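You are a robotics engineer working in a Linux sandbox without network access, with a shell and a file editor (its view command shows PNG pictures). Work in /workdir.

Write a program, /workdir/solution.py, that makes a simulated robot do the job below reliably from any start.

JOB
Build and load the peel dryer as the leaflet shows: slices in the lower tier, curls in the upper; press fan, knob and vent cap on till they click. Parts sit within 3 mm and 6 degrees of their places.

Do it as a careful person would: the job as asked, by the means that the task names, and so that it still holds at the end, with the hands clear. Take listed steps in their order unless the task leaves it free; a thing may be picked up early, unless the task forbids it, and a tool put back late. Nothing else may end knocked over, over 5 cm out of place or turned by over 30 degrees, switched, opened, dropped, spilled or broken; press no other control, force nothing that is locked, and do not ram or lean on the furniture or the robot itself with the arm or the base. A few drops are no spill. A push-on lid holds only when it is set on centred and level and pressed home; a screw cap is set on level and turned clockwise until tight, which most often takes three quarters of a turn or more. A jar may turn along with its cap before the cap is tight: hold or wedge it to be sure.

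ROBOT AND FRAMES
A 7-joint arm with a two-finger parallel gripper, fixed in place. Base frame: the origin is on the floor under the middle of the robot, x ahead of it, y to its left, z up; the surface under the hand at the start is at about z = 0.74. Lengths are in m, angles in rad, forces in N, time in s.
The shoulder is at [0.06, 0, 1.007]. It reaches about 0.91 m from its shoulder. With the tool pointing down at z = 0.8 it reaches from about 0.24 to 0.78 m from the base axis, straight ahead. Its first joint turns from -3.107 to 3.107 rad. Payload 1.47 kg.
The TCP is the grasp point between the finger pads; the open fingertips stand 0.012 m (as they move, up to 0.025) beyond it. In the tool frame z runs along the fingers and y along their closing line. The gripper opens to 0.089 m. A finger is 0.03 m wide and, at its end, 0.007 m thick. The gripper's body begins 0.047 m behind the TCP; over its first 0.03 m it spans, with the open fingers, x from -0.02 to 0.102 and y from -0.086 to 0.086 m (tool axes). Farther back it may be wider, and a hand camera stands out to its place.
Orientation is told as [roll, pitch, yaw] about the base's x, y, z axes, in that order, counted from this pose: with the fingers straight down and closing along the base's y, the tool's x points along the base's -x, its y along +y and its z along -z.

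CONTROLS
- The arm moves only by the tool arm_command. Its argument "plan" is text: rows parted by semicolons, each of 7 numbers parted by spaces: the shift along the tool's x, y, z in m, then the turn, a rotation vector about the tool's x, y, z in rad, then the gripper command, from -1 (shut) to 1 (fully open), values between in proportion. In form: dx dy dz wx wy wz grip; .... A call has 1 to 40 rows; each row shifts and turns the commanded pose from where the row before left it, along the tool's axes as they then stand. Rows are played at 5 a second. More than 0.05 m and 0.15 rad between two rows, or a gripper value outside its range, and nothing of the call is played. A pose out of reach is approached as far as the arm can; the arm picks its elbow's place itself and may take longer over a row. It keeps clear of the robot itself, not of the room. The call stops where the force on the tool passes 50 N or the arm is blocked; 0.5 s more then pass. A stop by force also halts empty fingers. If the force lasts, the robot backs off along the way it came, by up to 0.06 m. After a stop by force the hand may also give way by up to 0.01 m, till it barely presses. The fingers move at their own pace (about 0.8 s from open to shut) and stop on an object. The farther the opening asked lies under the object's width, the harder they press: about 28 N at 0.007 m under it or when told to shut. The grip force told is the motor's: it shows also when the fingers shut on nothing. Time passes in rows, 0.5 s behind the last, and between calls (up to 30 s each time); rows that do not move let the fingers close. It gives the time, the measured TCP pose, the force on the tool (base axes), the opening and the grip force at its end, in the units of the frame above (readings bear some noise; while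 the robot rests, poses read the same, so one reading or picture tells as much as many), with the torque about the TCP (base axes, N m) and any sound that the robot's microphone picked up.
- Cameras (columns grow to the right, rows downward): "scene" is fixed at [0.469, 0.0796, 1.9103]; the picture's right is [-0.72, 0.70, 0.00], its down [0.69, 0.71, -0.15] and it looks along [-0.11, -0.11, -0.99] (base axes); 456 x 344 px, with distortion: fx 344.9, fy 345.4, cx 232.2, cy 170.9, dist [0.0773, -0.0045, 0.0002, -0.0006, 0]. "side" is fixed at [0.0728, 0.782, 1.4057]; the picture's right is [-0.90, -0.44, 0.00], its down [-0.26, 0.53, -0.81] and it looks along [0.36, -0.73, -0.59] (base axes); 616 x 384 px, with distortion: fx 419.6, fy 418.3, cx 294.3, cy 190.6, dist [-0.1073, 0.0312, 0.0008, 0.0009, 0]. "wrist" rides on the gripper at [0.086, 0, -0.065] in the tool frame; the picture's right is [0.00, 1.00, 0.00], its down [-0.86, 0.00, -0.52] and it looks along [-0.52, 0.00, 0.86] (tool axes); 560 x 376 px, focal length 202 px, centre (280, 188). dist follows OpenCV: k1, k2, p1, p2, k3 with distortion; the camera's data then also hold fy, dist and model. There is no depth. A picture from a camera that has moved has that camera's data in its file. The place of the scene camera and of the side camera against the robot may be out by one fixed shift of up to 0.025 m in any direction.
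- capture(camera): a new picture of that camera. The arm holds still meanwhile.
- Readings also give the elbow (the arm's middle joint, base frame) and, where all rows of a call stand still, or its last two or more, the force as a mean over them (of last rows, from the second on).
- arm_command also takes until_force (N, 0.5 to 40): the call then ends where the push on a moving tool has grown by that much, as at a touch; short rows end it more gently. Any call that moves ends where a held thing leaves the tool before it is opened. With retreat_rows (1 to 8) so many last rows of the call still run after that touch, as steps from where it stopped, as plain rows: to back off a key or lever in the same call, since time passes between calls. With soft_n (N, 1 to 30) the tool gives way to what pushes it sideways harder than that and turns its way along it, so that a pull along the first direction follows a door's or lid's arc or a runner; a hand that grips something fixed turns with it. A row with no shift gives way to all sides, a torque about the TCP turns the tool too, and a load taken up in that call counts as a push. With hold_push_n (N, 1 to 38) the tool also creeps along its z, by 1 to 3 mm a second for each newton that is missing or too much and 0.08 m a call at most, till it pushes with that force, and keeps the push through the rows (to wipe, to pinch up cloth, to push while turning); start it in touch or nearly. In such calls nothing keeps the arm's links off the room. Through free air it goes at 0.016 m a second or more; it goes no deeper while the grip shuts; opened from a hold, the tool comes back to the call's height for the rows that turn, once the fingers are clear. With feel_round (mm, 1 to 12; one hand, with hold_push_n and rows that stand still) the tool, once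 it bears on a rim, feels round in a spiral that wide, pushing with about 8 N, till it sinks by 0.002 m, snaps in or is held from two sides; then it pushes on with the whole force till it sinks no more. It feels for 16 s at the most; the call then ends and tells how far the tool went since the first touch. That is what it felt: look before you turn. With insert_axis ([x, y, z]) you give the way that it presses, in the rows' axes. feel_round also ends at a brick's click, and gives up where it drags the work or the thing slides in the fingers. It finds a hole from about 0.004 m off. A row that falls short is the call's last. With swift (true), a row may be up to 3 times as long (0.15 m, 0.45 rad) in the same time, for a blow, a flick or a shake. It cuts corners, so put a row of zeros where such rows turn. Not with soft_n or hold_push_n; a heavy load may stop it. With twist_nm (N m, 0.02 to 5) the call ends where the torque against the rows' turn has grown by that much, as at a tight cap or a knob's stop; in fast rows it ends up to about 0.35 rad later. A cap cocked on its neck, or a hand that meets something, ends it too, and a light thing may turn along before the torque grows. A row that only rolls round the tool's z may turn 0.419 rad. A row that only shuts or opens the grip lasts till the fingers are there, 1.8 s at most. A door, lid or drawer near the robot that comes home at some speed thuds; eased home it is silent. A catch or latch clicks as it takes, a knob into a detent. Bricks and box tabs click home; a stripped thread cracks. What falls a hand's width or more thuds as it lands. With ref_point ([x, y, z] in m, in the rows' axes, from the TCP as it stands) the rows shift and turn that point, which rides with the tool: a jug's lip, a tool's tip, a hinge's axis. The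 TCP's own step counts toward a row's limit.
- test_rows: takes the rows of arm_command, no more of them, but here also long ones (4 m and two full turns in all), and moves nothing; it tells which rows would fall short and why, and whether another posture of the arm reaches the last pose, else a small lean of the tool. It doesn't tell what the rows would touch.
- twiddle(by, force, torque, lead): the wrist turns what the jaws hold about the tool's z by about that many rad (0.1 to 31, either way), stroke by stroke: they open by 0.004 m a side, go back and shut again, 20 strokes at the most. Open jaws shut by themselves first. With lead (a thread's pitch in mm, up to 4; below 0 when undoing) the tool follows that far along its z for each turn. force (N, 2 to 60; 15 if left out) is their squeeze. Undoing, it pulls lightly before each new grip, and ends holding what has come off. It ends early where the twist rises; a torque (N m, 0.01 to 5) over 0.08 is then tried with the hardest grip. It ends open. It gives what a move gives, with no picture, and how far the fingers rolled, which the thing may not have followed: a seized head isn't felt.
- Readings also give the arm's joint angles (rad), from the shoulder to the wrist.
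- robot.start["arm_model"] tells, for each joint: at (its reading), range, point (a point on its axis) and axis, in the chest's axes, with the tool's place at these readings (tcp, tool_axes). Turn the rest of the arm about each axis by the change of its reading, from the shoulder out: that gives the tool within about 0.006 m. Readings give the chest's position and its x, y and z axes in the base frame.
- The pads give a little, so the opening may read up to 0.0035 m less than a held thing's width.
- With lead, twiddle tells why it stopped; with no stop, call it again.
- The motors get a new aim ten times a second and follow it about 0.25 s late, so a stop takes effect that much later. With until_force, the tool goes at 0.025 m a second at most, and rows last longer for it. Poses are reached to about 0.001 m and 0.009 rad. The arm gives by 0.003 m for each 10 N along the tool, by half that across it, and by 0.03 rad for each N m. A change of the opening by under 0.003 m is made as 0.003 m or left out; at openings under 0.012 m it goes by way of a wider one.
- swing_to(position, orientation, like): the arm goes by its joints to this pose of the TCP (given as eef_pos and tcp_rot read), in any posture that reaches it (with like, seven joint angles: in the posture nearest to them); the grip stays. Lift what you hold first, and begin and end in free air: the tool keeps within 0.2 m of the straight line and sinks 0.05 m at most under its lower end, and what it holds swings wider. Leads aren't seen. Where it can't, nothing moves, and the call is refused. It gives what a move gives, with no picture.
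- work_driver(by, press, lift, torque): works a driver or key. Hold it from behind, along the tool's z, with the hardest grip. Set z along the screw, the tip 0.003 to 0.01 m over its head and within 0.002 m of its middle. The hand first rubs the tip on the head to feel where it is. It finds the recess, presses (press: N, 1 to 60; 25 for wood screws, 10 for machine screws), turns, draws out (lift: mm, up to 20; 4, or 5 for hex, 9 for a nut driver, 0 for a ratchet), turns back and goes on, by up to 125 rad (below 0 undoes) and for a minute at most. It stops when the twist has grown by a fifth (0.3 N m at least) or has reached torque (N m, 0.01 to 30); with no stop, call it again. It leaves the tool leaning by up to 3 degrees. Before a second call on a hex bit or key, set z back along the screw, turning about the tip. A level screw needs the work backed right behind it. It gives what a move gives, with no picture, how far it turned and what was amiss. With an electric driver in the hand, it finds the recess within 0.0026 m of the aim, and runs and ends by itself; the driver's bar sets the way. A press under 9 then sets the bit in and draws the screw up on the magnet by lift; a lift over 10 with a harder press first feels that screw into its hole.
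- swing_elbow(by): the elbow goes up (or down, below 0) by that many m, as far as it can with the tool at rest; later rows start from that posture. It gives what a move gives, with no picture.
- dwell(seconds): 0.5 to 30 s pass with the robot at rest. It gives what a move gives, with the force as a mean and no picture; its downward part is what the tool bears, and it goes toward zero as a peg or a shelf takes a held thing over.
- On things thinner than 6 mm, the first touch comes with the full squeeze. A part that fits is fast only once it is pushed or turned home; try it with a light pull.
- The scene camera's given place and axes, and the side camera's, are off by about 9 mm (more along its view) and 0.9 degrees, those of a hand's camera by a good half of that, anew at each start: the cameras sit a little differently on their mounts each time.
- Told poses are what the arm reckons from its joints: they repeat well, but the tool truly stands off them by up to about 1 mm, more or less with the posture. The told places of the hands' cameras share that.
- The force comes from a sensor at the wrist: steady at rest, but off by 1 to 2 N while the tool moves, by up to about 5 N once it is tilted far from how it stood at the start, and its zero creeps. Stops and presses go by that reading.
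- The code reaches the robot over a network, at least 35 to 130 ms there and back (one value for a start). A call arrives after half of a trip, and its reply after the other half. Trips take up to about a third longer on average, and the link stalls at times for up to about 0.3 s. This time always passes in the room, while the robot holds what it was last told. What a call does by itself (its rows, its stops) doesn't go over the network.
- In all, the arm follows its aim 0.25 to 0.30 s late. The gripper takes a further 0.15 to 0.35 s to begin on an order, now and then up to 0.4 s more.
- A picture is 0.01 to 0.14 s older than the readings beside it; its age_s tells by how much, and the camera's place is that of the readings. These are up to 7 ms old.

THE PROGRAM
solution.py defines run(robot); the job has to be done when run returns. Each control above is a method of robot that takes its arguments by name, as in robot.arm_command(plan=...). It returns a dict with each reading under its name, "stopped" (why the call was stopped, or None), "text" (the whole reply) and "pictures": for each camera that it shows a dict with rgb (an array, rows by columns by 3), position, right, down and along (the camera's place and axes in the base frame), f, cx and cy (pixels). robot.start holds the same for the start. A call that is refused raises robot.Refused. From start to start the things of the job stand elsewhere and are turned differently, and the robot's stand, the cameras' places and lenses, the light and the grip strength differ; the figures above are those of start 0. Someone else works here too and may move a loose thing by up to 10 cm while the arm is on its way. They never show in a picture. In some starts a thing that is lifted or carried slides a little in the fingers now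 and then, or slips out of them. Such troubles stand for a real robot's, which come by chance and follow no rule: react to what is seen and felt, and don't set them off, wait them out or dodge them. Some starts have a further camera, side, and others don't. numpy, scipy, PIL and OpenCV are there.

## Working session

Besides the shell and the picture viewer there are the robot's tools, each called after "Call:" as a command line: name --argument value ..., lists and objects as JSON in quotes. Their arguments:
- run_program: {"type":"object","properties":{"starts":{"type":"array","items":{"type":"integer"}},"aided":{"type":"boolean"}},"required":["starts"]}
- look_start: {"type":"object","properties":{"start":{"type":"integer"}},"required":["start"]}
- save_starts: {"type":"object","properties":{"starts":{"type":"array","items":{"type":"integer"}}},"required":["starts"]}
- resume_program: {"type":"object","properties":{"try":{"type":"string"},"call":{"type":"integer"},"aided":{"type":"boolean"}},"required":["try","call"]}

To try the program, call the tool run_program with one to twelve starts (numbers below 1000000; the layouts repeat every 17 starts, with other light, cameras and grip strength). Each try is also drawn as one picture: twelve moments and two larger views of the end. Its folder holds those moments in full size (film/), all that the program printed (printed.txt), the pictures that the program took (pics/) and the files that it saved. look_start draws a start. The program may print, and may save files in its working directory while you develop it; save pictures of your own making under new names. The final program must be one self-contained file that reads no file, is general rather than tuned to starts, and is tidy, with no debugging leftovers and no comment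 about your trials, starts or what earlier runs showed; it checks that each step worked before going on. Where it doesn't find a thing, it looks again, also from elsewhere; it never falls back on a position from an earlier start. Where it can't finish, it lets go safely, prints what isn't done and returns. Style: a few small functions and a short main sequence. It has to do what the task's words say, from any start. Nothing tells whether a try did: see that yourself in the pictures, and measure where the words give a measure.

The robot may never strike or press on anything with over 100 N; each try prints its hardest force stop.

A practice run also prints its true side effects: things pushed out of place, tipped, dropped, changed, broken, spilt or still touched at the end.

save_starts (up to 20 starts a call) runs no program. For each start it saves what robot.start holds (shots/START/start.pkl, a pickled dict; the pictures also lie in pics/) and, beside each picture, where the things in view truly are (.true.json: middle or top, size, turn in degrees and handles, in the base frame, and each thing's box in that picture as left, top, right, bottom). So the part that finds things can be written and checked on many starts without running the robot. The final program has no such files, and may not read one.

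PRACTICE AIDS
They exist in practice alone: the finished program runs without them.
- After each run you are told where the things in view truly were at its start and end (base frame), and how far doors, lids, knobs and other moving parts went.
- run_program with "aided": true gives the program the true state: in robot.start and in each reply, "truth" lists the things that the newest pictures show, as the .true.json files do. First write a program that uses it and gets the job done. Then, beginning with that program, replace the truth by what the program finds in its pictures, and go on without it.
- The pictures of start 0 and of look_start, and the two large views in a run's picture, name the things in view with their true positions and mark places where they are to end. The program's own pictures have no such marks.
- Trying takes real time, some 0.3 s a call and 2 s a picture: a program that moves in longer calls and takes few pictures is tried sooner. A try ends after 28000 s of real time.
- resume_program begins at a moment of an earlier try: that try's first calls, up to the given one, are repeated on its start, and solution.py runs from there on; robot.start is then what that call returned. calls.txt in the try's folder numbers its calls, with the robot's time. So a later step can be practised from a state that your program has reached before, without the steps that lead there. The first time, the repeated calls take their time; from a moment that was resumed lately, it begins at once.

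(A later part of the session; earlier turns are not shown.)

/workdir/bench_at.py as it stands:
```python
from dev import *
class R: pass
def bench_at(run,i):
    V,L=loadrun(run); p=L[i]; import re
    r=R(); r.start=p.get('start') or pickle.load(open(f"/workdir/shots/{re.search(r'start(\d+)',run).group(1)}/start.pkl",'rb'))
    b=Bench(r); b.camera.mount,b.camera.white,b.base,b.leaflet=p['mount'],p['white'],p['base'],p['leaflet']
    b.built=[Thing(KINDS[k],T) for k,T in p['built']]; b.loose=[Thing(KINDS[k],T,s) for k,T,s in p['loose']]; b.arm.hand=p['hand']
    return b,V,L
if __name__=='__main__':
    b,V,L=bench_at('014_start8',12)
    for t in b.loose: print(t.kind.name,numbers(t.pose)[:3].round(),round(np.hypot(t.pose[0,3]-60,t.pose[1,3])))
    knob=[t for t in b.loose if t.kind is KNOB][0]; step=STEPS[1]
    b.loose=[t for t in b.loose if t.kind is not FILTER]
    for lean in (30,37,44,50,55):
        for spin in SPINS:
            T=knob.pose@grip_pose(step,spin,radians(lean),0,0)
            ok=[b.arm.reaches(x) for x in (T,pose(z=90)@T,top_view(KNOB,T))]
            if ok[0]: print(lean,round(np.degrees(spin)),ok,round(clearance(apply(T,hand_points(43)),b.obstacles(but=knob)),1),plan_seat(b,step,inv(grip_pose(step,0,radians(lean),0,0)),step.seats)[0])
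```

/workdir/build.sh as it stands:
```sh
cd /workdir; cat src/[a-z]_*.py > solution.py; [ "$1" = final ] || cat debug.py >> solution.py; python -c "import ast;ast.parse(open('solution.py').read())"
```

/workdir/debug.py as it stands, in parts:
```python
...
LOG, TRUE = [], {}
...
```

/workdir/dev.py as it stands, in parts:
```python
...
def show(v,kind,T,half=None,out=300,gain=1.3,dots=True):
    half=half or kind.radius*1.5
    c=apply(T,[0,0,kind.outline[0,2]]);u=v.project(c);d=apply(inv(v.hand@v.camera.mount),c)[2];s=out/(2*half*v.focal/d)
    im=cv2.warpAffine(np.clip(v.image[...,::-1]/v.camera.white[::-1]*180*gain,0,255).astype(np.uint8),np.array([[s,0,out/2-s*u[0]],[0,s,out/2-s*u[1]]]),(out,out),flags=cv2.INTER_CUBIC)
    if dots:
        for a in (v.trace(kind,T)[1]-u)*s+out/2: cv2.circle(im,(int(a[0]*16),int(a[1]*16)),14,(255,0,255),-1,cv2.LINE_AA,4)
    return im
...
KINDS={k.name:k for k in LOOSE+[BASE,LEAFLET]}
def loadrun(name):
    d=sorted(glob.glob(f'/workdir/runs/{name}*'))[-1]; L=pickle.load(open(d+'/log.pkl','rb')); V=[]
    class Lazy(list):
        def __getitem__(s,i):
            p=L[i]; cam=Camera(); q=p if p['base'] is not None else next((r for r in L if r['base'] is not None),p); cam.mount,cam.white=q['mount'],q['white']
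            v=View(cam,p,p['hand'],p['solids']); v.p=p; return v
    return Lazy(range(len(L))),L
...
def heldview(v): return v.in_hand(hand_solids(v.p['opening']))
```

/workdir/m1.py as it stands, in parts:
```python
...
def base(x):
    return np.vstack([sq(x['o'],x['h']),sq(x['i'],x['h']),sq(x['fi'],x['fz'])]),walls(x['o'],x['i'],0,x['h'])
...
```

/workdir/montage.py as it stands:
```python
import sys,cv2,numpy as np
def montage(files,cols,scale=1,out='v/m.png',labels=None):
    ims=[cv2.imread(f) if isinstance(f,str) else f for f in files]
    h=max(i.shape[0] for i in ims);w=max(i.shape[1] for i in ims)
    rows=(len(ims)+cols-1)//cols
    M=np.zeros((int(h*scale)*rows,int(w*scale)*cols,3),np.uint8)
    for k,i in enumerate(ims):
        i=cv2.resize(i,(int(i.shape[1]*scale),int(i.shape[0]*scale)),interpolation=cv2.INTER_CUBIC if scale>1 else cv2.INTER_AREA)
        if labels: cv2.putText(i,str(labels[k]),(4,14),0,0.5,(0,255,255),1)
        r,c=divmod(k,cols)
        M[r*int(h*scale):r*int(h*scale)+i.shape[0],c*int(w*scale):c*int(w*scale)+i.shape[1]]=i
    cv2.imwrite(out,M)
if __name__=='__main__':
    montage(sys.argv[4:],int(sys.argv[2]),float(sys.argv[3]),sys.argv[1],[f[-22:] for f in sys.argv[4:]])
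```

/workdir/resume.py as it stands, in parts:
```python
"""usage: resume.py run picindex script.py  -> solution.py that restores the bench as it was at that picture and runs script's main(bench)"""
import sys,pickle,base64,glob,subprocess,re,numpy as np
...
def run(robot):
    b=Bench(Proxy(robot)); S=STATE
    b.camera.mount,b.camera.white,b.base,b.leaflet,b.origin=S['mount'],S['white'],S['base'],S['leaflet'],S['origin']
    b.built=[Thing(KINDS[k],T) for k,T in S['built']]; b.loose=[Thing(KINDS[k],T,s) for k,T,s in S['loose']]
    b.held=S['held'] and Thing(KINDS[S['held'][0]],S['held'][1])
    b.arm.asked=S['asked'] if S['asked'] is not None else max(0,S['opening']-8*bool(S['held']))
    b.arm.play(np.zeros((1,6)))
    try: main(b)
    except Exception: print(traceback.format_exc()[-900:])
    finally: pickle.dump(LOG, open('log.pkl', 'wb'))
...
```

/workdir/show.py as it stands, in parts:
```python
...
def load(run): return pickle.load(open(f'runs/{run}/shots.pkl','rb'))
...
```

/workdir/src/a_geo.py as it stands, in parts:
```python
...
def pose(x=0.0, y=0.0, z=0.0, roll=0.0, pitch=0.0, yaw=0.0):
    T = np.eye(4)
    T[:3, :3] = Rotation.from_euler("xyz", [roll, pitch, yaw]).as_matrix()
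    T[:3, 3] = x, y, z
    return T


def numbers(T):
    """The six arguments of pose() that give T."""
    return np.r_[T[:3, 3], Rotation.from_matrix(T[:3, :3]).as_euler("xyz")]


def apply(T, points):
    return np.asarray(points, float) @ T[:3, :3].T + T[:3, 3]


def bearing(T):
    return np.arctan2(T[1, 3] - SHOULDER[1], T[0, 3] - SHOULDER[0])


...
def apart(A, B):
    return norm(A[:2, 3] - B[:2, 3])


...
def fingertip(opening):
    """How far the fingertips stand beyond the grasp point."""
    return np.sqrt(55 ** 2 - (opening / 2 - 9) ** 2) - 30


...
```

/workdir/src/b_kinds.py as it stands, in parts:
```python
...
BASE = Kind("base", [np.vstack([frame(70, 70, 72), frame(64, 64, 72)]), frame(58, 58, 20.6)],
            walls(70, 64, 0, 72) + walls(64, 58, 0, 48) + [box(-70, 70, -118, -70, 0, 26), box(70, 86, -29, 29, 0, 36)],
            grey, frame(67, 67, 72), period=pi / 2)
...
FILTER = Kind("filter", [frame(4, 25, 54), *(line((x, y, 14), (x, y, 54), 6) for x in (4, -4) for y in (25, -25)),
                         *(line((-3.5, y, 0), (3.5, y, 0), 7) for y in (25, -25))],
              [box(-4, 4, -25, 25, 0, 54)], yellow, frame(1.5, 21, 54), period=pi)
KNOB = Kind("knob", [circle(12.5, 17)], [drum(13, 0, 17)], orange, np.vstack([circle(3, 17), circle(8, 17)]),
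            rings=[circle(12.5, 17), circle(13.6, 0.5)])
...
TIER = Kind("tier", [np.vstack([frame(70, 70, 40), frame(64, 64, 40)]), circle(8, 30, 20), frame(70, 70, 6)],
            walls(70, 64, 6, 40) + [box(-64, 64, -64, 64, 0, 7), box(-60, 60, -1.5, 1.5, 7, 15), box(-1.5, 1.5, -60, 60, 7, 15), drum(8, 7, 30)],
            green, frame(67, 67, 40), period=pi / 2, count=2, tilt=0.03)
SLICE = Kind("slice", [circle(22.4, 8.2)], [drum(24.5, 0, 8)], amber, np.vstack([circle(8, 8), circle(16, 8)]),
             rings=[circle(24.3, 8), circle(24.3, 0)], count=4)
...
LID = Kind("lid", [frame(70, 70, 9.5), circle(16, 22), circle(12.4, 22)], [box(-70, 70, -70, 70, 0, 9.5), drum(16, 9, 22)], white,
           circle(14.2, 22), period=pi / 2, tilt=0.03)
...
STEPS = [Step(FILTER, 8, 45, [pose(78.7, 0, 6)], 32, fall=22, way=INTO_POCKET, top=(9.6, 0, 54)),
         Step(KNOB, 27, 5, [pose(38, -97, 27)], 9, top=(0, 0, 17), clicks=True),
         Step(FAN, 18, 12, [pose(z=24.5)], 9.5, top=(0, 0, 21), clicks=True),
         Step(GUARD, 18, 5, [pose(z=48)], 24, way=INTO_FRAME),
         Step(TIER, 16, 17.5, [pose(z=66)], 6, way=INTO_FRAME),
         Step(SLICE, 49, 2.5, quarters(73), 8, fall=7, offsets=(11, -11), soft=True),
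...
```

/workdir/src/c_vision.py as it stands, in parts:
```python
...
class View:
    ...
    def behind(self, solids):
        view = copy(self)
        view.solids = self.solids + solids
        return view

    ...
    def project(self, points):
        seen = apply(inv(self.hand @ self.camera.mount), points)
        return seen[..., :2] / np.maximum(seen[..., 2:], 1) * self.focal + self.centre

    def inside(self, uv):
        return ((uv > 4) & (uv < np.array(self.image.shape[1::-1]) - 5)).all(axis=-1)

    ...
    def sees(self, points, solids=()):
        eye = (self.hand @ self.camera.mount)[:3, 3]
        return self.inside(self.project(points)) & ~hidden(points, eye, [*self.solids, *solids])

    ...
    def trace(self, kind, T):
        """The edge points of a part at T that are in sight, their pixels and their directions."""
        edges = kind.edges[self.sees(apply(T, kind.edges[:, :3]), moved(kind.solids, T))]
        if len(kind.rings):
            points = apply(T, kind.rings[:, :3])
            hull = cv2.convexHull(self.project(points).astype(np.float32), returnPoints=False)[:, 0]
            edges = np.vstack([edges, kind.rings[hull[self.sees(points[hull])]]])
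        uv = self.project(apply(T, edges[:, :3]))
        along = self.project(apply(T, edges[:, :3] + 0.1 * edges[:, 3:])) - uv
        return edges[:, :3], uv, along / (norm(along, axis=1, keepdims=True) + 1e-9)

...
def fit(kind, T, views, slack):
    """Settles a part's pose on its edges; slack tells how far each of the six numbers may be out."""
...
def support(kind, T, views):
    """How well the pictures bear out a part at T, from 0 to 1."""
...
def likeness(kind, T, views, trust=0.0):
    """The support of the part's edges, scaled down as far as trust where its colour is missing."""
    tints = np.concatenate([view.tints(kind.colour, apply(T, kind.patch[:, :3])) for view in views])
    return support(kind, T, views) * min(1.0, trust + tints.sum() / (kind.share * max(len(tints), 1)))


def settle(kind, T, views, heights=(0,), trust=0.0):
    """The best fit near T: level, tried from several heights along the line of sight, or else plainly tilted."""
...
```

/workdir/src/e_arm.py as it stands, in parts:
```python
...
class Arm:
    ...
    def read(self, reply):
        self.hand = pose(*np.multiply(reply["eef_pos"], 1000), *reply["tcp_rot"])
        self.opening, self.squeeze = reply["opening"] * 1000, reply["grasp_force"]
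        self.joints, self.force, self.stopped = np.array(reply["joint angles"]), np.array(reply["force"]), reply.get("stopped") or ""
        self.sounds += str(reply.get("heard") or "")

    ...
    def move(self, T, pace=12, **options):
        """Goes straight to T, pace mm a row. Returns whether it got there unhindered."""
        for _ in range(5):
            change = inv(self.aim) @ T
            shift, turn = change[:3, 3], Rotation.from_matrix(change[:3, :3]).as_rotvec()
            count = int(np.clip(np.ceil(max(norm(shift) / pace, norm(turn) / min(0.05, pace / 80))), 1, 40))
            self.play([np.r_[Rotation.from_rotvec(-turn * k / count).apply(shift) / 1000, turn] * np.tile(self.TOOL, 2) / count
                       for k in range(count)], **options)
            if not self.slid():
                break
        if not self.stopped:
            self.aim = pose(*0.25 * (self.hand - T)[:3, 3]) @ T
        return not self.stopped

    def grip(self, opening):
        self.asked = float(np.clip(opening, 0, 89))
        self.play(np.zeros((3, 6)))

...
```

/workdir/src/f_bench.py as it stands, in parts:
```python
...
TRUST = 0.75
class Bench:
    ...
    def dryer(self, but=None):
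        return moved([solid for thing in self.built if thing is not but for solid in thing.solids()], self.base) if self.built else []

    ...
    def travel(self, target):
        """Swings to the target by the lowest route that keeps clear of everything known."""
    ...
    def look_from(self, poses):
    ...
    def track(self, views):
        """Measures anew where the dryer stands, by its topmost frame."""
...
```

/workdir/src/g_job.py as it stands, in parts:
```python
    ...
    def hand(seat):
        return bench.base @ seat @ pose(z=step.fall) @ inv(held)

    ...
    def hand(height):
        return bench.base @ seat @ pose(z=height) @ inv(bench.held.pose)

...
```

```bash
cd /workdir; cat > t.py <<'EOF'
from dev import *
import sys
# per food placement: errors in the hand frame
for run in sys.argv[1:]:
  V,L=loadrun(run)
  for i,p in enumerate(L[:-2]):
    if p['held'] and p['held'][0] in('slice','curl') and not L[i+1]['held']:
        k=KINDS[p['held'][0]]; H=p['hand']; q=L[i+1]
        P=H@p['held'][1]; mid=apply(P,[0,0,k.bounds[:,2].max()/2])
        nm='mandarin slice' if k is SLICE else 'peel curl'
        def tr(p,mid): 
            d=[np.multiply(t['centre'],1000)-mid for t in p['truth'] if t['name']==nm]; return min(d,key=lambda d:norm(d[:2]))
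        seat=min((s for st in STEPS if st.kind is k for s in st.seats),key=lambda s:apart(p['base']@s,P)); S=(p['base']@seat)[:3,3]
        vs=[V[i+1],V[i+2]]; T=settle(k,pose(*S),vs,(0,4),TRUST).pose
        hv=[heldview(V[i])]; F=fit(k,p['held'][1],hv,[2,2,.1,.002,.002,0]); G=fit(k,p['held'][1],hv,[2,2,4,.06,.06,0])
        R=H[:3,:3]; out=(inv(H)@p['base']@pose())[0,3]-p['held'][1][0,3]
        print(run[4:],k.name,i,'trueheld',(tr(p,mid)@R).round(1),'kept',(F-p['held'][1])[:2,3].round(1),'free',(G-p['held'][1])[:3,3].round(1),np.degrees(numbers(inv(p['held'][1])@G)[3:5]).round(),'| final true',(tr(q,S)@R)[:2].round(1),'seen',((T[:3,3]-S)@R)[:2].round(1),'in' ,int(np.sign(out)),'lean',round(np.degrees(np.arccos(H[2,2]))))
EOF
python t.py 018_start0 018_start1 018_start4 018_start8 | sed 's/  */ /g'
```

```text
start0 slice 41 trueheld [ 0.6 0.8 -0.7] kept [ 0.1 -0.1] free [ 2.3 0.8 -2.6] [0. 1.] | final true [0. 0.1] seen [-0.1 0.5] in 1 lean 0
start0 slice 47 trueheld [ 0.3 -0.9 -1. ] kept [0.2 0. ] free [0.4 0.1 0.1] [-1. 1.] | final true [-0. -1.1] seen [-0.3 -1. ] in -1 lean 0
start0 slice 53 trueheld [-0.2 0.2 -1.1] kept [-0.1 0.5] free [ 1.4 0.6 -1.9] [1. 0.] | final true [ 0. -0.5] seen [-0.3 -0.7] in 1 lean 0
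start0 slice 59 trueheld [ 0.3 1.2 -1.7] kept [-0.4 -0. ] free [ 2.2 0.9 -2.5] [0. 0.] | final true [ 0.3 -0.1] seen [0. 0.3] in -1 lean 0
start0 curl 73 trueheld [ 0.3 -0.7 -0.5] kept [-0. -0.1] free [ 1.8 -0.1 -1.5] [0. 1.] | final true [-0.1 0.1] seen [-0.1 -0.5] in 1 lean 0
start0 curl 79 trueheld [ 0. 0.2 -0.7] kept [-0.2 -0.1] free [ 0.8 0.3 -1. ] [-1. 0.] | final true [0. 0.3] seen [ 0.5 -0.2] in -1 lean 0
start0 curl 85 trueheld [-0. -0.2 -1.2] kept [-0.1 0.2] free [ 1. 0.5 -1.3] [-0. 1.] | final true [-0.4 0.2] seen [-0.8 0.2] in 1 lean 0
start0 curl 91 trueheld [ 0.1 -1. -0.5] kept [ 0. -0.3] free [ 1.2 -0.3 -1.1] [0. 1.] | final true [-0.4 -0.5] seen [ 0.4 -0.3] in -1 lean 0
start1 slice 133 trueheld [ 0.2 0.6 -1.2] kept [-0.1 -0.1] free [ 0.4 -0.1 -0. ] [1. 2.] | final true [0.3 0.5] seen [-0.4 0.8] in 1 lean 0
start1 slice 139 trueheld [ 1.2 0.9 -2.5] kept [-0.3 0.3] free [ 0.6 0.1 -1.3] [-0. 1.] | final true [ 1.1 -0.7] seen [ 2.8 -1.1] in -1 lean 0
start1 slice 145 trueheld [ 0.2 0.7 -0.5] kept [-0.2 -0. ] free [-0. -0. -0.1] [-0. 0.] | final true [-1.1 1.4] seen [-1.3 1. ] in 1 lean 0
start1 slice 151 trueheld [-0.5 -1.1 0.7] kept [ 0.4 -0.1] free [0.4 0.1 0.4] [-1. 0.] | final true [-1. -1.] seen [-1.4 -1.5] in -1 lean 0
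start1 curl 187 trueheld [ 0. -0.6 0.2] kept [0.1 0.2] free [ 0.5 0.6 -0.7] [-1. -1.] | final true [-0.3 0.5] seen [0. 0.7] in 1 lean 0
start1 curl 193 trueheld [-0.4 0.1 -1. ] kept [-0.6 -0.4] free [ 0.4 -0.2 -1. ] [0. 0.] | final true [-0.4 1.8] seen [-0.4 0.6] in 1 lean 0
start1 curl 199 trueheld [ 0.5 -1.5 1.1] kept [ 0.5 -0.1] free [ 0.5 -0.1 -0.1] [-1. 1.] | final true [-0.9 -1.2] seen [ 0.2 -0. ] in -1 lean 10
start1 curl 205 trueheld [-0.7 0.5 0.4] kept [ 0.1 -0.2] free [ 0.9 0.8 -0.5] [-2. -4.] | final true [-0.1 4. ] seen [0.6 2.7] in -1 lean 1
start4 slice 63 trueheld [ 0.2 -0.7 -0.3] kept [-0.2 0. ] free [ 0.1 0.1 -0.3] [1. 1.] | final true [-0.3 -1.1] seen [-0.1 -1.2] in -1 lean 0
start4 slice 69 trueheld [ 0.4 -0.8 -1. ] kept [0.2 0. ] free [0.3 0.1 0.1] [-1. 0.] | final true [ 0.6 -0.5] seen [ 0.6 -0.3] in 1 lean 0
start4 slice 75 trueheld [-0.4 -0.3 0.7] kept [0.2 0.1] free [ 2.1 -0.5 -2. ] [-0. 1.] | final true [-0.8 -0.9] seen [-0.5 -1.1] in 1 lean 0
start4 slice 81 trueheld [-1. 0.5 0.1] kept [ 0.3 -0.1] free [-0.1 -0.1 0.3] [-0. -0.] | final true [-0.3 1. ] seen [-0.4 0.7] in -1 lean 0
start4 curl 95 trueheld [ 0.3 -0.6 -0.4] kept [0.1 0.1] free [ 1.7 0.1 -1.2] [-1. 0.] | final true [-0. -1.3] seen [-0. -0.7] in 1 lean 0
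start4 curl 101 trueheld [ 0.1 0.2 -0.3] kept [0.2 0.1] free [ 2. 0.4 -1.5] [-1. 1.] | final true [-0.8 0.2] seen [-0.2 -0. ] in 1 lean 1
start4 curl 107 trueheld [-0. 0.3 0.5] kept [0.4 0. ] free [ 1.2 -0.1 -0.6] [-1. 0.] | final true [-1.4 0.5] seen [-2.2 0. ] in -1 lean 0
start4 curl 121 trueheld [-0.2 0.2 0.2] kept [0.3 0.4] free [ 1.2 0.8 -0.3] [-2. 2.] | final true [0.5 0.4] seen [0.7 0.1] in -1 lean 0
start8 slice 52 trueheld [ 0.5 -1. -1.3] kept [-0.1 0. ] free [ 0.9 -0.1 -0.7] [-1. 1.] | final true [-1. -1.] seen [ 0.5 -0.3] in -1 lean 0
start8 slice 58 trueheld [-0.7 -0.1 0.7] kept [0. 0.] free [ 0.9 -0. -0.9] [-1. 0.] | final true [-0.5 0. ] seen [-1.8 -0.5] in 1 lean 3
start8 slice 64 trueheld [ 0.5 0.4 -0.1] kept [ 0. -0.] free [ 1.9 0.9 -2. ] [-1. 1.] | final true [-0.1 0.1] seen [-0.4 0.2] in 1 lean 0
start8 slice 70 trueheld [ 0.1 0.1 -1. ] kept [-0.4 -0. ] free [ 0.9 0.2 -0.8] [1. 1.] | final true [0.5 0.1] seen [0.8 0.8] in -1 lean 0
start8 curl 84 trueheld [ 0.7 0.6 -0.9] kept [-0.4 0.1] free [ 0.8 0.6 -1.1] [-0. -0.] | final true [0. 0.5] seen [-0.4 0.2] in -1 lean 0
start8 curl 90 trueheld [-0.2 0.5 -0.1] kept [-0.2 0. ] free [ 0.8 0.4 -1.1] [-0. -0.] | final true [0.5 0.3] seen [ 0.9 -0.6] in 1 lean 0
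start8 curl 96 trueheld [-0.4 -0.1 -0.8] kept [-0. 0.] free [ 0.6 0.5 -0.4] [-2. 1.] | final true [1.1 0.2] seen [ 0.8 -0.3] in 1 lean 0
start8 curl 107 trueheld [ 0.5 -1.7 -0.4] kept [ 0.2 -0. ] free [ 0.7 -0.2 -0.1] [1. 2.] | final true [-0.2 -0.5] seen [ 0.5 -0.4] in -1 lean 0
```

```bash
cd /workdir; python - <<'EOF'
def sub(f,a,b,n=1):
    s=open(f).read(); assert a in s,(f,a); open(f,'w').write(s.replace(a,b) if n==0 else s.replace(a,b,n))
sub('src/e_arm.py','''        if not self.stopped:
            self.aim = pose(*0.25 * (self.hand - T)[:3, 3]) @ T
''','''        if not self.stopped:
            self.aim = pose(*0.25 * (norm(self.force - rest) < 2.5 and norm(rest) < 6) * (self.hand - T)[:3, 3]) @ T
''')
sub('src/e_arm.py','''Returns whether it got there unhindered."""
''','''Returns whether it got there unhindered."""
        rest = self.force
''')
sub('resume.py',"S['origin']\n","S['origin']\n    TRUE['robot']=robot\n")
EOF
cat > x.py <<'EOF'
def main(b):
    arm=b.arm; step=STEP; k=step.kind; h=k.bounds[:,2].max()
    def measure():
        above=pose(*(b.base@np.mean(step.seats,axis=0))[:3,3],yaw=bearing(b.base)+pi)
        vs=b.look_from([above@pose(50,0,150,pitch=.2),above@pose(-35,0,120,pitch=.2)]); b.track(vs); vs=[v.behind(b.dryer()) for v in vs]
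        out=[inv(b.base@s)@fit(k,settle(k,b.base@s,vs,(0,),TRUST).pose*[[1,1,1,1],[1,1,1,1],[1,1,1,0],[1,1,1,1]]+np.diag([0,0,1,0])@np.outer(np.ones(4),[0,0,0,1])*(b.base@s)[2,3],vs,[3,3,.2,.002,.002,0]) for s in step.seats]
        print([T[:2,3].round(1).tolist() for T in out]); return out
    b.built=[t for t in b.built if t.kind is not k]
    E=measure()
    for force,d in ((2,(3,0)),(3,(-3,0)),(2,(0,-3))):
        arm.grip(0)
        for s,e in list(zip(step.seats,E))[:2]:
            c=(b.base@s@e)[:3,3]; H=pose(*c+[0,0,h+fingertip(0)],yaw=bearing(b.base)+pi)
            b.travel(H@pose(z=50)); arm.move(H@pose(z=3),5,until_force=4); f0=arm.force
            arm.move(H@pose(z=-4),.3,until_force=2); t=arm.hand; f1=arm.force-f0
            arm.move(pose(*b.base[:2,:2]@d)@arm.aim,.4,hold_push_n=force); f2=arm.force-f0; t2=arm.hand; arm.aim=arm.hand
            print('  ',force,d,'touch',(t-H)[2,3].round(1),f1.round(1),'moved',((t2-t)[:3,3]@b.base[:3,:3]).round(1),f2.round(1),arm.stopped[:60])
            arm.move(H@pose(z=50),5)
        arm.grip(60); E=measure()
EOF
grep -n "STEP\|inspect" runs/018_start0/log.txt | sed -n 10,24p; grep -E "pic (61|93) " runs/018_start0/log.txt; cp x.py x0.py; (echo "STEP=STEPS[5]"; cat x0.py) > x.py; python resume.py 018_start0 61 x.py
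```

```text
279:  inspect 2 built
309:  inspect 3 built
342:  inspect 4 built
343:STEP tier
379:  inspect 2 built
380:STEP curl
408:  inspect 1 built
437:  inspect 2 built
467:  inspect 3 built
498:  inspect 4 built
499:STEP lid
535:  inspect 1 built
536:STEP cap
    pic 61 call 291 t 570.6 [498.8, -23.1, 933.6, -0.1, 11.3, 177.1]
    pic 93 call 414 t 817.5 [497.9, -22.9, 967.3, 0.2, 11.2, 177.1]
resume 018_start0 call 291
```

Call:
resume_program --try "018_start0" --call 291

```text
start 0: the program ran to its end; ended at 679 s after 53 calls; force stops 0; side effects: none; picture: runs/019_start0/film.png
truly, at the start (base frame, m): peel dryer base middle [0.44, -0.029, 0.776], turned -88.0 degrees; air filter middle [0.568, -0.431, 0.775], turned -90.0 degrees; fan guard middle [0.351, 0.175, 0.756], turned -94.0 degrees; drying tier middle [0.362, 0.344, 0.768], turned -94.0 degrees; mandarin slice middle [0.363, -0.186, 0.759], turned -90.0 degrees; mandarin slice middle [0.363, -0.266, 0.759], turned -90.0 degrees; mandarin slice middle [0.363, -0.346, 0.759], turned -90.0 degrees; mandarin slice middle [0.363, -0.426, 0.759], turned -90.0 degrees; drying tier middle [0.521, 0.164, 0.768], turned -94.0 degrees; peel curl middle [0.425, -0.196, 0.759], turned -1.0 degrees; peel curl middle [0.296, -0.288, 0.759], turned 116.0 degrees; peel curl middle [0.497, -0.335, 0.759], turned -44.0 degrees; peel curl middle [0.432, -0.415, 0.759], turned -52.0 degrees; dryer lid middle [0.53, 0.376, 0.759], turned 8.0 degrees; fan middle [0.676, -0.332, 0.75], turned 19.0 degrees; vent cap middle [0.736, -0.41, 0.75], turned 69.0 degrees
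truly, at the end (base frame, m): peel dryer base middle [0.44, -0.029, 0.776], turned -88.0 degrees; air filter middle [0.466, -0.099, 0.773], turned -89.0 degrees; fan guard middle [0.463, -0.021, 0.796], turned -179.0 degrees; drying tier middle [0.362, 0.344, 0.768], turned -94.0 degrees; mandarin slice middle [0.491, -0.052, 0.816], turned -118.0 degrees; mandarin slice middle [0.432, 0.01, 0.816], turned -119.0 degrees; mandarin slice middle [0.493, 0.011, 0.816], turned 32.0 degrees; mandarin slice middle [0.429, -0.053, 0.816], turned -30.0 degrees; drying tier middle [0.463, -0.021, 0.826], turned -88.0 degrees; peel curl middle [0.425, -0.196, 0.759], turned -1.0 degrees; peel curl middle [0.296, -0.288, 0.759], turned 116.0 degrees; peel curl middle [0.497, -0.335, 0.759], turned -44.0 degrees; peel curl middle [0.432, -0.415, 0.759], turned -52.0 degrees; dryer lid middle [0.53, 0.376, 0.759], turned 8.0 degrees; fan middle [0.464, -0.02, 0.775], turned 6.0 degrees; vent cap middle [0.736, -0.41, 0.75], turned 69.0 degrees
[[0.3, -0.4], [0.4, 0.5], [-0.3, -0.3], [-0.5, 1.1]]
   2 (3, 0) touch -1.5 [-0.2  0.1  0.2] moved [ 3.1  0.2 -0.1] [0.5 1.1 2.7] 
   2 (3, 0) touch -1.6 [ 0.4 -0.2  0.4] moved [ 2.5  0.2 -0.3] [0.4 1.7 4.3] 
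[[4.4, -2.4], [2.7, -0.7], [-0.3, -0.3], [-0.5, 0.8]]
   3 (-3, 0) touch -1.4 [-0.1  0.1  0.7] moved [-2.3  0.7 -0.3] [ 0.  -0.8  3.6] 
   3 (-3, 0) touch -1.2 [-0.6 -0.2  0.5] moved [-2.6  1.2 -0.4] [-0.5 -1.3  3.8] 
[[0.8, -1.2], [-0.0, -0.6], [-0.3, -0.3], [-0.6, 0.7]]
   2 (0, -3) touch -1.7 [0.3 0.1 0.6] moved [-0.1 -1.9  0.1] [1.4 0.4 3.6] 
   2 (0, -3) touch -1.5 [-0.3 -0.2  0.8] moved [-0.2 -3.3 -0.1] [0.6 0.5 2.5] 
[[0.7, -4.7], [-0.2, -3.8], [-0.3, -0.3], [-0.5, 1.1]]
```

```bash
cd /workdir; (echo "STEP=STEPS[7]"; sed 's/arm.grip(0)/arm.grip(14)/; s/fingertip(0)/fingertip(14)/; s/\[:2\]:$/[:3]:/; s/((2,(3,0)),(3,(-3,0)),(2,(0,-3)))/((2,(3,0)),(2,(-3,0)),(1.5,(0,-3)))/' x0.py) > x.py; python resume.py 018_start0 93 x.py
```

```text
resume 018_start0 call 414
```

Call:
resume_program --try "018_start0" --call 414

```text
start 0: the program ran to its end; ended at 969 s after 68 calls; force stops 0; side effects: none; picture: runs/020_start0/film.png
truly, at the start (base frame, m): peel dryer base middle [0.44, -0.029, 0.776], turned -88.0 degrees; air filter middle [0.568, -0.431, 0.775], turned -90.0 degrees; fan guard middle [0.351, 0.175, 0.756], turned -94.0 degrees; drying tier middle [0.362, 0.344, 0.768], turned -94.0 degrees; mandarin slice middle [0.363, -0.186, 0.759], turned -90.0 degrees; mandarin slice middle [0.363, -0.266, 0.759], turned -90.0 degrees; mandarin slice middle [0.363, -0.346, 0.759], turned -90.0 degrees; mandarin slice middle [0.363, -0.426, 0.759], turned -90.0 degrees; drying tier middle [0.521, 0.164, 0.768], turned -94.0 degrees; peel curl middle [0.425, -0.196, 0.759], turned -1.0 degrees; peel curl middle [0.296, -0.288, 0.759], turned 116.0 degrees; peel curl middle [0.497, -0.335, 0.759], turned -44.0 degrees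; peel curl middle [0.432, -0.415, 0.759], turned -52.0 degrees; dryer lid middle [0.53, 0.376, 0.759], turned 8.0 degrees; fan middle [0.676, -0.332, 0.75], turned 19.0 degrees; vent cap middle [0.736, -0.41, 0.75], turned 69.0 degrees
truly, at the end (base frame, m): peel dryer base middle [0.44, -0.029, 0.776], turned -88.0 degrees; fan guard middle [0.463, -0.021, 0.796], turned -179.0 degrees; drying tier middle [0.463, -0.021, 0.86], turned -179.0 degrees; mandarin slice middle [0.494, -0.052, 0.816], turned -118.0 degrees; mandarin slice middle [0.432, 0.01, 0.816], turned -119.0 degrees; mandarin slice middle [0.493, 0.011, 0.816], turned 32.0 degrees; mandarin slice middle [0.433, -0.054, 0.816], turned -30.0 degrees; drying tier middle [0.463, -0.021, 0.826], turned -88.0 degrees; peel curl middle [0.495, -0.051, 0.857], turned -15.0 degrees; peel curl middle [0.489, 0.009, 0.857], turned -152.0 degrees; peel curl middle [0.431, 0.009, 0.857], turned -58.0 degrees; peel curl middle [0.43, -0.053, 0.857], turned 40.0 degrees; dryer lid middle [0.53, 0.376, 0.759], turned 8.0 degrees; fan middle [0.464, -0.02, 0.775], turned 6.0 degrees; vent cap middle [0.736, -0.41, 0.75], turned 69.0 degrees; timer knob middle [0.368, -0.061, 0.775], turned 129.0 degrees
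[[-0.8, 0.4], [-0.2, 0.5], [-0.4, 1.3], [-0.4, 0.0]]
   2 (3, 0) touch -1.4 [-0.5 -0.3  1. ] moved [ 3.   0.2 -0.3] [-0.3  0.9  2.5] 
   2 (3, 0) touch -1.1 [0.  0.2 0.5] moved [ 3.1  0.  -0.4] [0.1 0.2 2.4] 
   2 (3, 0) touch -1.2 [-0.4  0.2  0.9] moved [ 3.  -0.3 -0.2] [0.1 0.8 2.6] 
[[1.4, 2.4], [3.2, 0.4], [3.0, 0.7], [-0.3, -0.1]]
   2 (-3, 0) touch -0.8 [0.1 0.1 0.4] moved [-2.5  0.6 -0.1] [ 0.6 -0.8  2.9] 
   2 (-3, 0) touch -0.9 [-0.5  0.1  1. ] moved [-3.5  0.6 -0.1] [-0.3 -0.8  3.8] 
   2 (-3, 0) touch -0.7 [ 0.1 -0.2  1. ] moved [-2.4  0.9 -0.6] [ 0.2 -1.   3.7] 
[[-0.6, 0.9], [0.2, 0.9], [1.2, 0.6], [-0.3, -0.1]]
   1.5 (0, -3) touch -0.6 [ 0.3 -0.1  0.3] moved [ 0.  -3.1 -0.3] [0.9 0.1 2.4] 
   1.5 (0, -3) touch -1.0 [-0.1  0.   1.3] moved [-0.1 -2.9 -0.1] [0.7 0.2 2.3] 
   1.5 (0, -3) touch -1.0 [0.  0.  1.1] moved [ 0.  -3.1 -0.1] [0.7 0.1 3. ] 
[[-0.9, 0.1], [0.3, -2.1], [1.9, -3.5], [-0.3, -0.1]]
```

```bash
cd /workdir
cat > t.py <<'EOF'
from dev import *
ims=[]
for run in ('018_start0','018_start4'):
    V,L=loadrun(run)
    idx=[i for i,p in enumerate(L) if p['held'] and p['held'][0]=='knob']; i=idx[0]; O=L[i]['origin']
    ims+=[show(V[j],KNOB,O,half=24,out=260,dots=False) for j in (i-2,i-1)]+[show(V[idx[-1]],KNOB,L[idx[-1]]['hand']@L[idx[-1]]['held'][1],half=30,out=260,dots=False)]
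    # the standing filter from survey pictures
    F=[T for k,T,s in L[10]['loose'] if k=='filter'][0]
    best=sorted(range(10),key=lambda j:-abs((inv(F)@V[j].hand@V[j].camera.mount)[0,3])/norm((inv(F)@V[j].hand@V[j].camera.mount)[:3,3])**2*V[j].inside(V[j].project(F[:3,3])))[:2]
    ims+=[show(V[j],FILTER,F@pose(z=-25),half=45,out=260,dots=False) for j in best]
S=pickle.load(open('runs/002_start0/shots.pkl','rb'))
print(type(S),len(S),list(S)[:10] if isinstance(S,dict) else '')
cv2.imwrite('v/a.png',np.vstack([np.hstack(ims[:5]),np.hstack(ims[5:])]))
EOF
python t.py; ls runs/002_start0/pics v | head -60
```

```text
<class 'list'> 13 
runs/002_start0/pics:
000_scene.json
000_scene.png
000_side.json
000_side.png
000_wrist.json
000_wrist.png
003_wrist.json
003_wrist.png
006_wrist.json
006_wrist.png
008_wrist.json
008_wrist.png
010_wrist.json
010_wrist.png
013_wrist.json
013_wrist.png
015_wrist.json
015_wrist.png
017_wrist.json
017_wrist.png
020_wrist.json
020_wrist.png
022_wrist.json
022_wrist.png
025_wrist.json
025_wrist.png
027_wrist.json
027_wrist.png
029_wrist.json
029_wrist.png
032_wrist.json
032_wrist.png

v:
a.png
b.png
c.png
```

View /workdir/v/a.png

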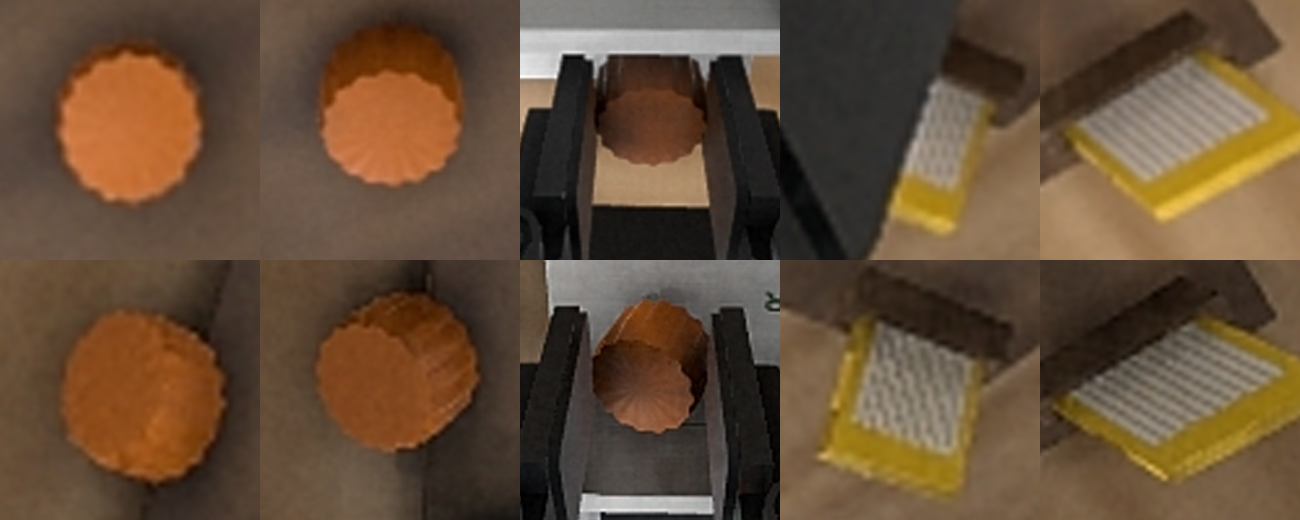

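```bash
cd /workdir
python - <<'EOF'
def sub(f,a,b,n=1):
    s=open(f).read(); assert a in s,(f,a); open(f,'w').write(s.replace(a,b) if n==0 else s.replace(a,b,n))
sub('src/c_vision.py','''        if len(kind.rings):
            points = apply(T, kind.rings[:, :3])
            hull = cv2.convexHull(self.project(points).astype(np.float32), returnPoints=False)[:, 0]
            edges = np.vstack([edges, kind.rings[hull[self.sees(points[hull])]]])
''','''        if len(kind.rings):
            hull = kind.rings[cv2.convexHull(self.project(apply(T, kind.rings[:, :3])).astype(np.float32), returnPoints=False)[:, 0], :3]
            way = np.r_[0, np.cumsum(norm(np.diff(hull, axis=0, append=hull[:1]), axis=1))]
            here, ahead, behind = (np.array([np.interp(np.arange(40) * way[-1] / 40 + shift, way[:-1], c, period=way[-1]) for c in hull.T]).T
                                   for shift in (0, 1.5, -1.5))
            edges = np.vstack([edges, np.c_[here, ahead - behind][self.sees(apply(T, here))]])
''')
EOF
cat > t.py <<'EOF'
from dev import *
V,L=loadrun('018_start4')
import re
txt=open('runs/018_start4/log.txt').read(); seg=txt[txt.index('STEP knob'):txt.index('STEP fan')]
idx=[int(x) for x in re.findall(r'pic (\d+)',seg)]; print(idx)
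c=pose(749,196,746)
idx=[i for i in idx if not L[i]['held'] and norm((V[i].hand@V[i].camera.mount-c)[:3,3])<300]; print(idx)
ims=[]
def best(vs,k=KNOB):
    level=c@pose(z=9)
    st=[level@pose(roll=t*np.cos(a),pitch=t*np.sin(a))@pose(z=-9) for t in (.35,.7) for a in np.arange(6)*pi/3]+[c]
    F=[fit(k,s,vs,[6,6,6,.3,.3,0]) for s in st]; F.sort(key=lambda T:-support(k,T,vs)); return F
for a,b in zip(idx,idx[1:]):
    vs=[V[a],V[b]]; t=time.time(); F=best(vs)
    print(a,b,round(time.time()-t,2),[(apply(T,[0,0,9]).round().tolist(),T[:3,2].round(2).tolist(),round(float(support(KNOB,T,vs)),2)) for T in F[:2]])
    ims.append(show(vs[1],KNOB,F[0],half=26,out=260))
cv2.imwrite('v/a.png',np.hstack(ims[:6]))
EOF
python t.py
```

```text
[14, 15, 16, 17, 18, 19, 20, 21, 22, 23, 24, 25, 26, 27, 28, 29, 30, 31, 32, 33, 34, 35, 36, 37, 38, 39]
[19, 27, 28, 36, 37]
19 27 0.2 [([747.0, 197.0, 758.0], [0.19, 0.1, 0.98], 0.63), ([746.0, 197.0, 757.0], [-0.39, -0.41, 0.83], 0.63)]
27 28 0.22 [([747.0, 198.0, 755.0], [0.36, 0.35, 0.87], 0.64), ([747.0, 198.0, 755.0], [0.36, 0.35, 0.87], 0.62)]
28 36 0.22 [([747.0, 198.0, 755.0], [0.36, 0.35, 0.87], 0.66), ([747.0, 198.0, 755.0], [0.36, 0.36, 0.86], 0.65)]
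36 37 0.2 [([747.0, 198.0, 755.0], [0.36, 0.36, 0.86], 0.64), ([747.0, 198.0, 755.0], [0.35, 0.36, 0.87], 0.63)]
```

View /workdir/v/a.png

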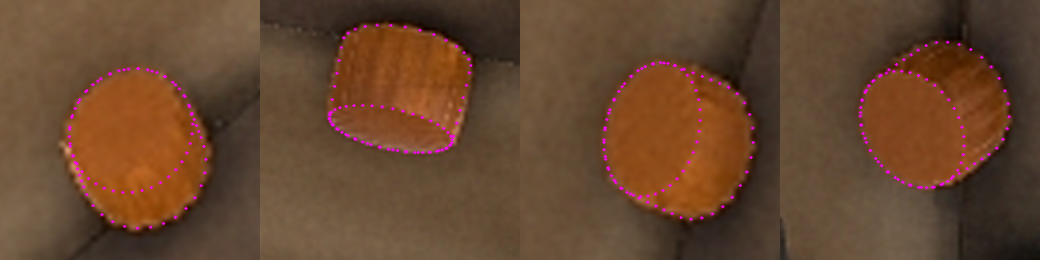

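```bash
cd /workdir; cat > t.py <<'EOF'
from bench_at import *
out={}
for run in ('018_start0','018_start1','018_start4','018_start8'):
    V,L=loadrun(run)
    for i,p in enumerate(L[:-2]):
        if p['held'] and L[i-1]['held'] and not L[i-2]['held']:
            b,_,_=bench_at(run,i-1); b0=b.base
            two=L[i+1]['base']
            b.base=b0@pose(1.5,-1.5,yaw=.01); b.track([V[i]])
            top=[t for t in b.built if t.kind in (BASE,TIER,LID)][-1]
            d=numbers(inv(two@top.pose)@b.base@top.pose); e=numbers(inv(b0@top.pose)@b.base@top.pose)
            out.setdefault(p['held'][0],[]).append((norm(d[:2]),abs(d[2]),abs(np.degrees(d[5])),norm(e[:2]),likeness(top.kind,b.base@top.pose,[V[i].behind(b.dryer(but=top))],TRUST)))
for k,o in out.items(): print(k,len(o),np.max(o,0).round(2)[:4],np.min(o,0)[4].round(2))
EOF
python t.py; grep -B6 -A3 "cannot swing" runs/018_start4/log.txt | grep -v loose | cut -c1-140 | head -14; grep -i refus runs/018_start4/calls.txt | head
```

```text
      grip 36.2 -> 36.3 0.5
      grip 43.5 -> 43.3 0.2
      grip 35.2 -> 35.9 1.9
      grip 43.5 -> 43.7 0.2
      grip 34.2 -> 35.5 4.3
  seat_part call 492
   !! travel the arm cannot swing there
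   !! seat_part the arm cannot swing there
  recover call 493
      move (5,) {'until_force': 4} True left [-0.2, -0.4, 0.2] F [-0.4, 0.7, -0.8]
      heard None stopped stopped in row 19: the force on the tool changed by as much as was asked; the commanded pose now lies on the row's Traceback (most recent call last):
  File "/workdir/t.py", line 9, in <module>
    b.base=b0@pose(1.5,-1.5,yaw=.01); b.track([V[i]])
                                      ~~~~~~~^^^^^^^^
  File "/workdir/src/f_bench.py", line 130, in track
    raise Trouble("the dryer is not clearly seen")
dev.Trouble: the dryer is not clearly seen
```

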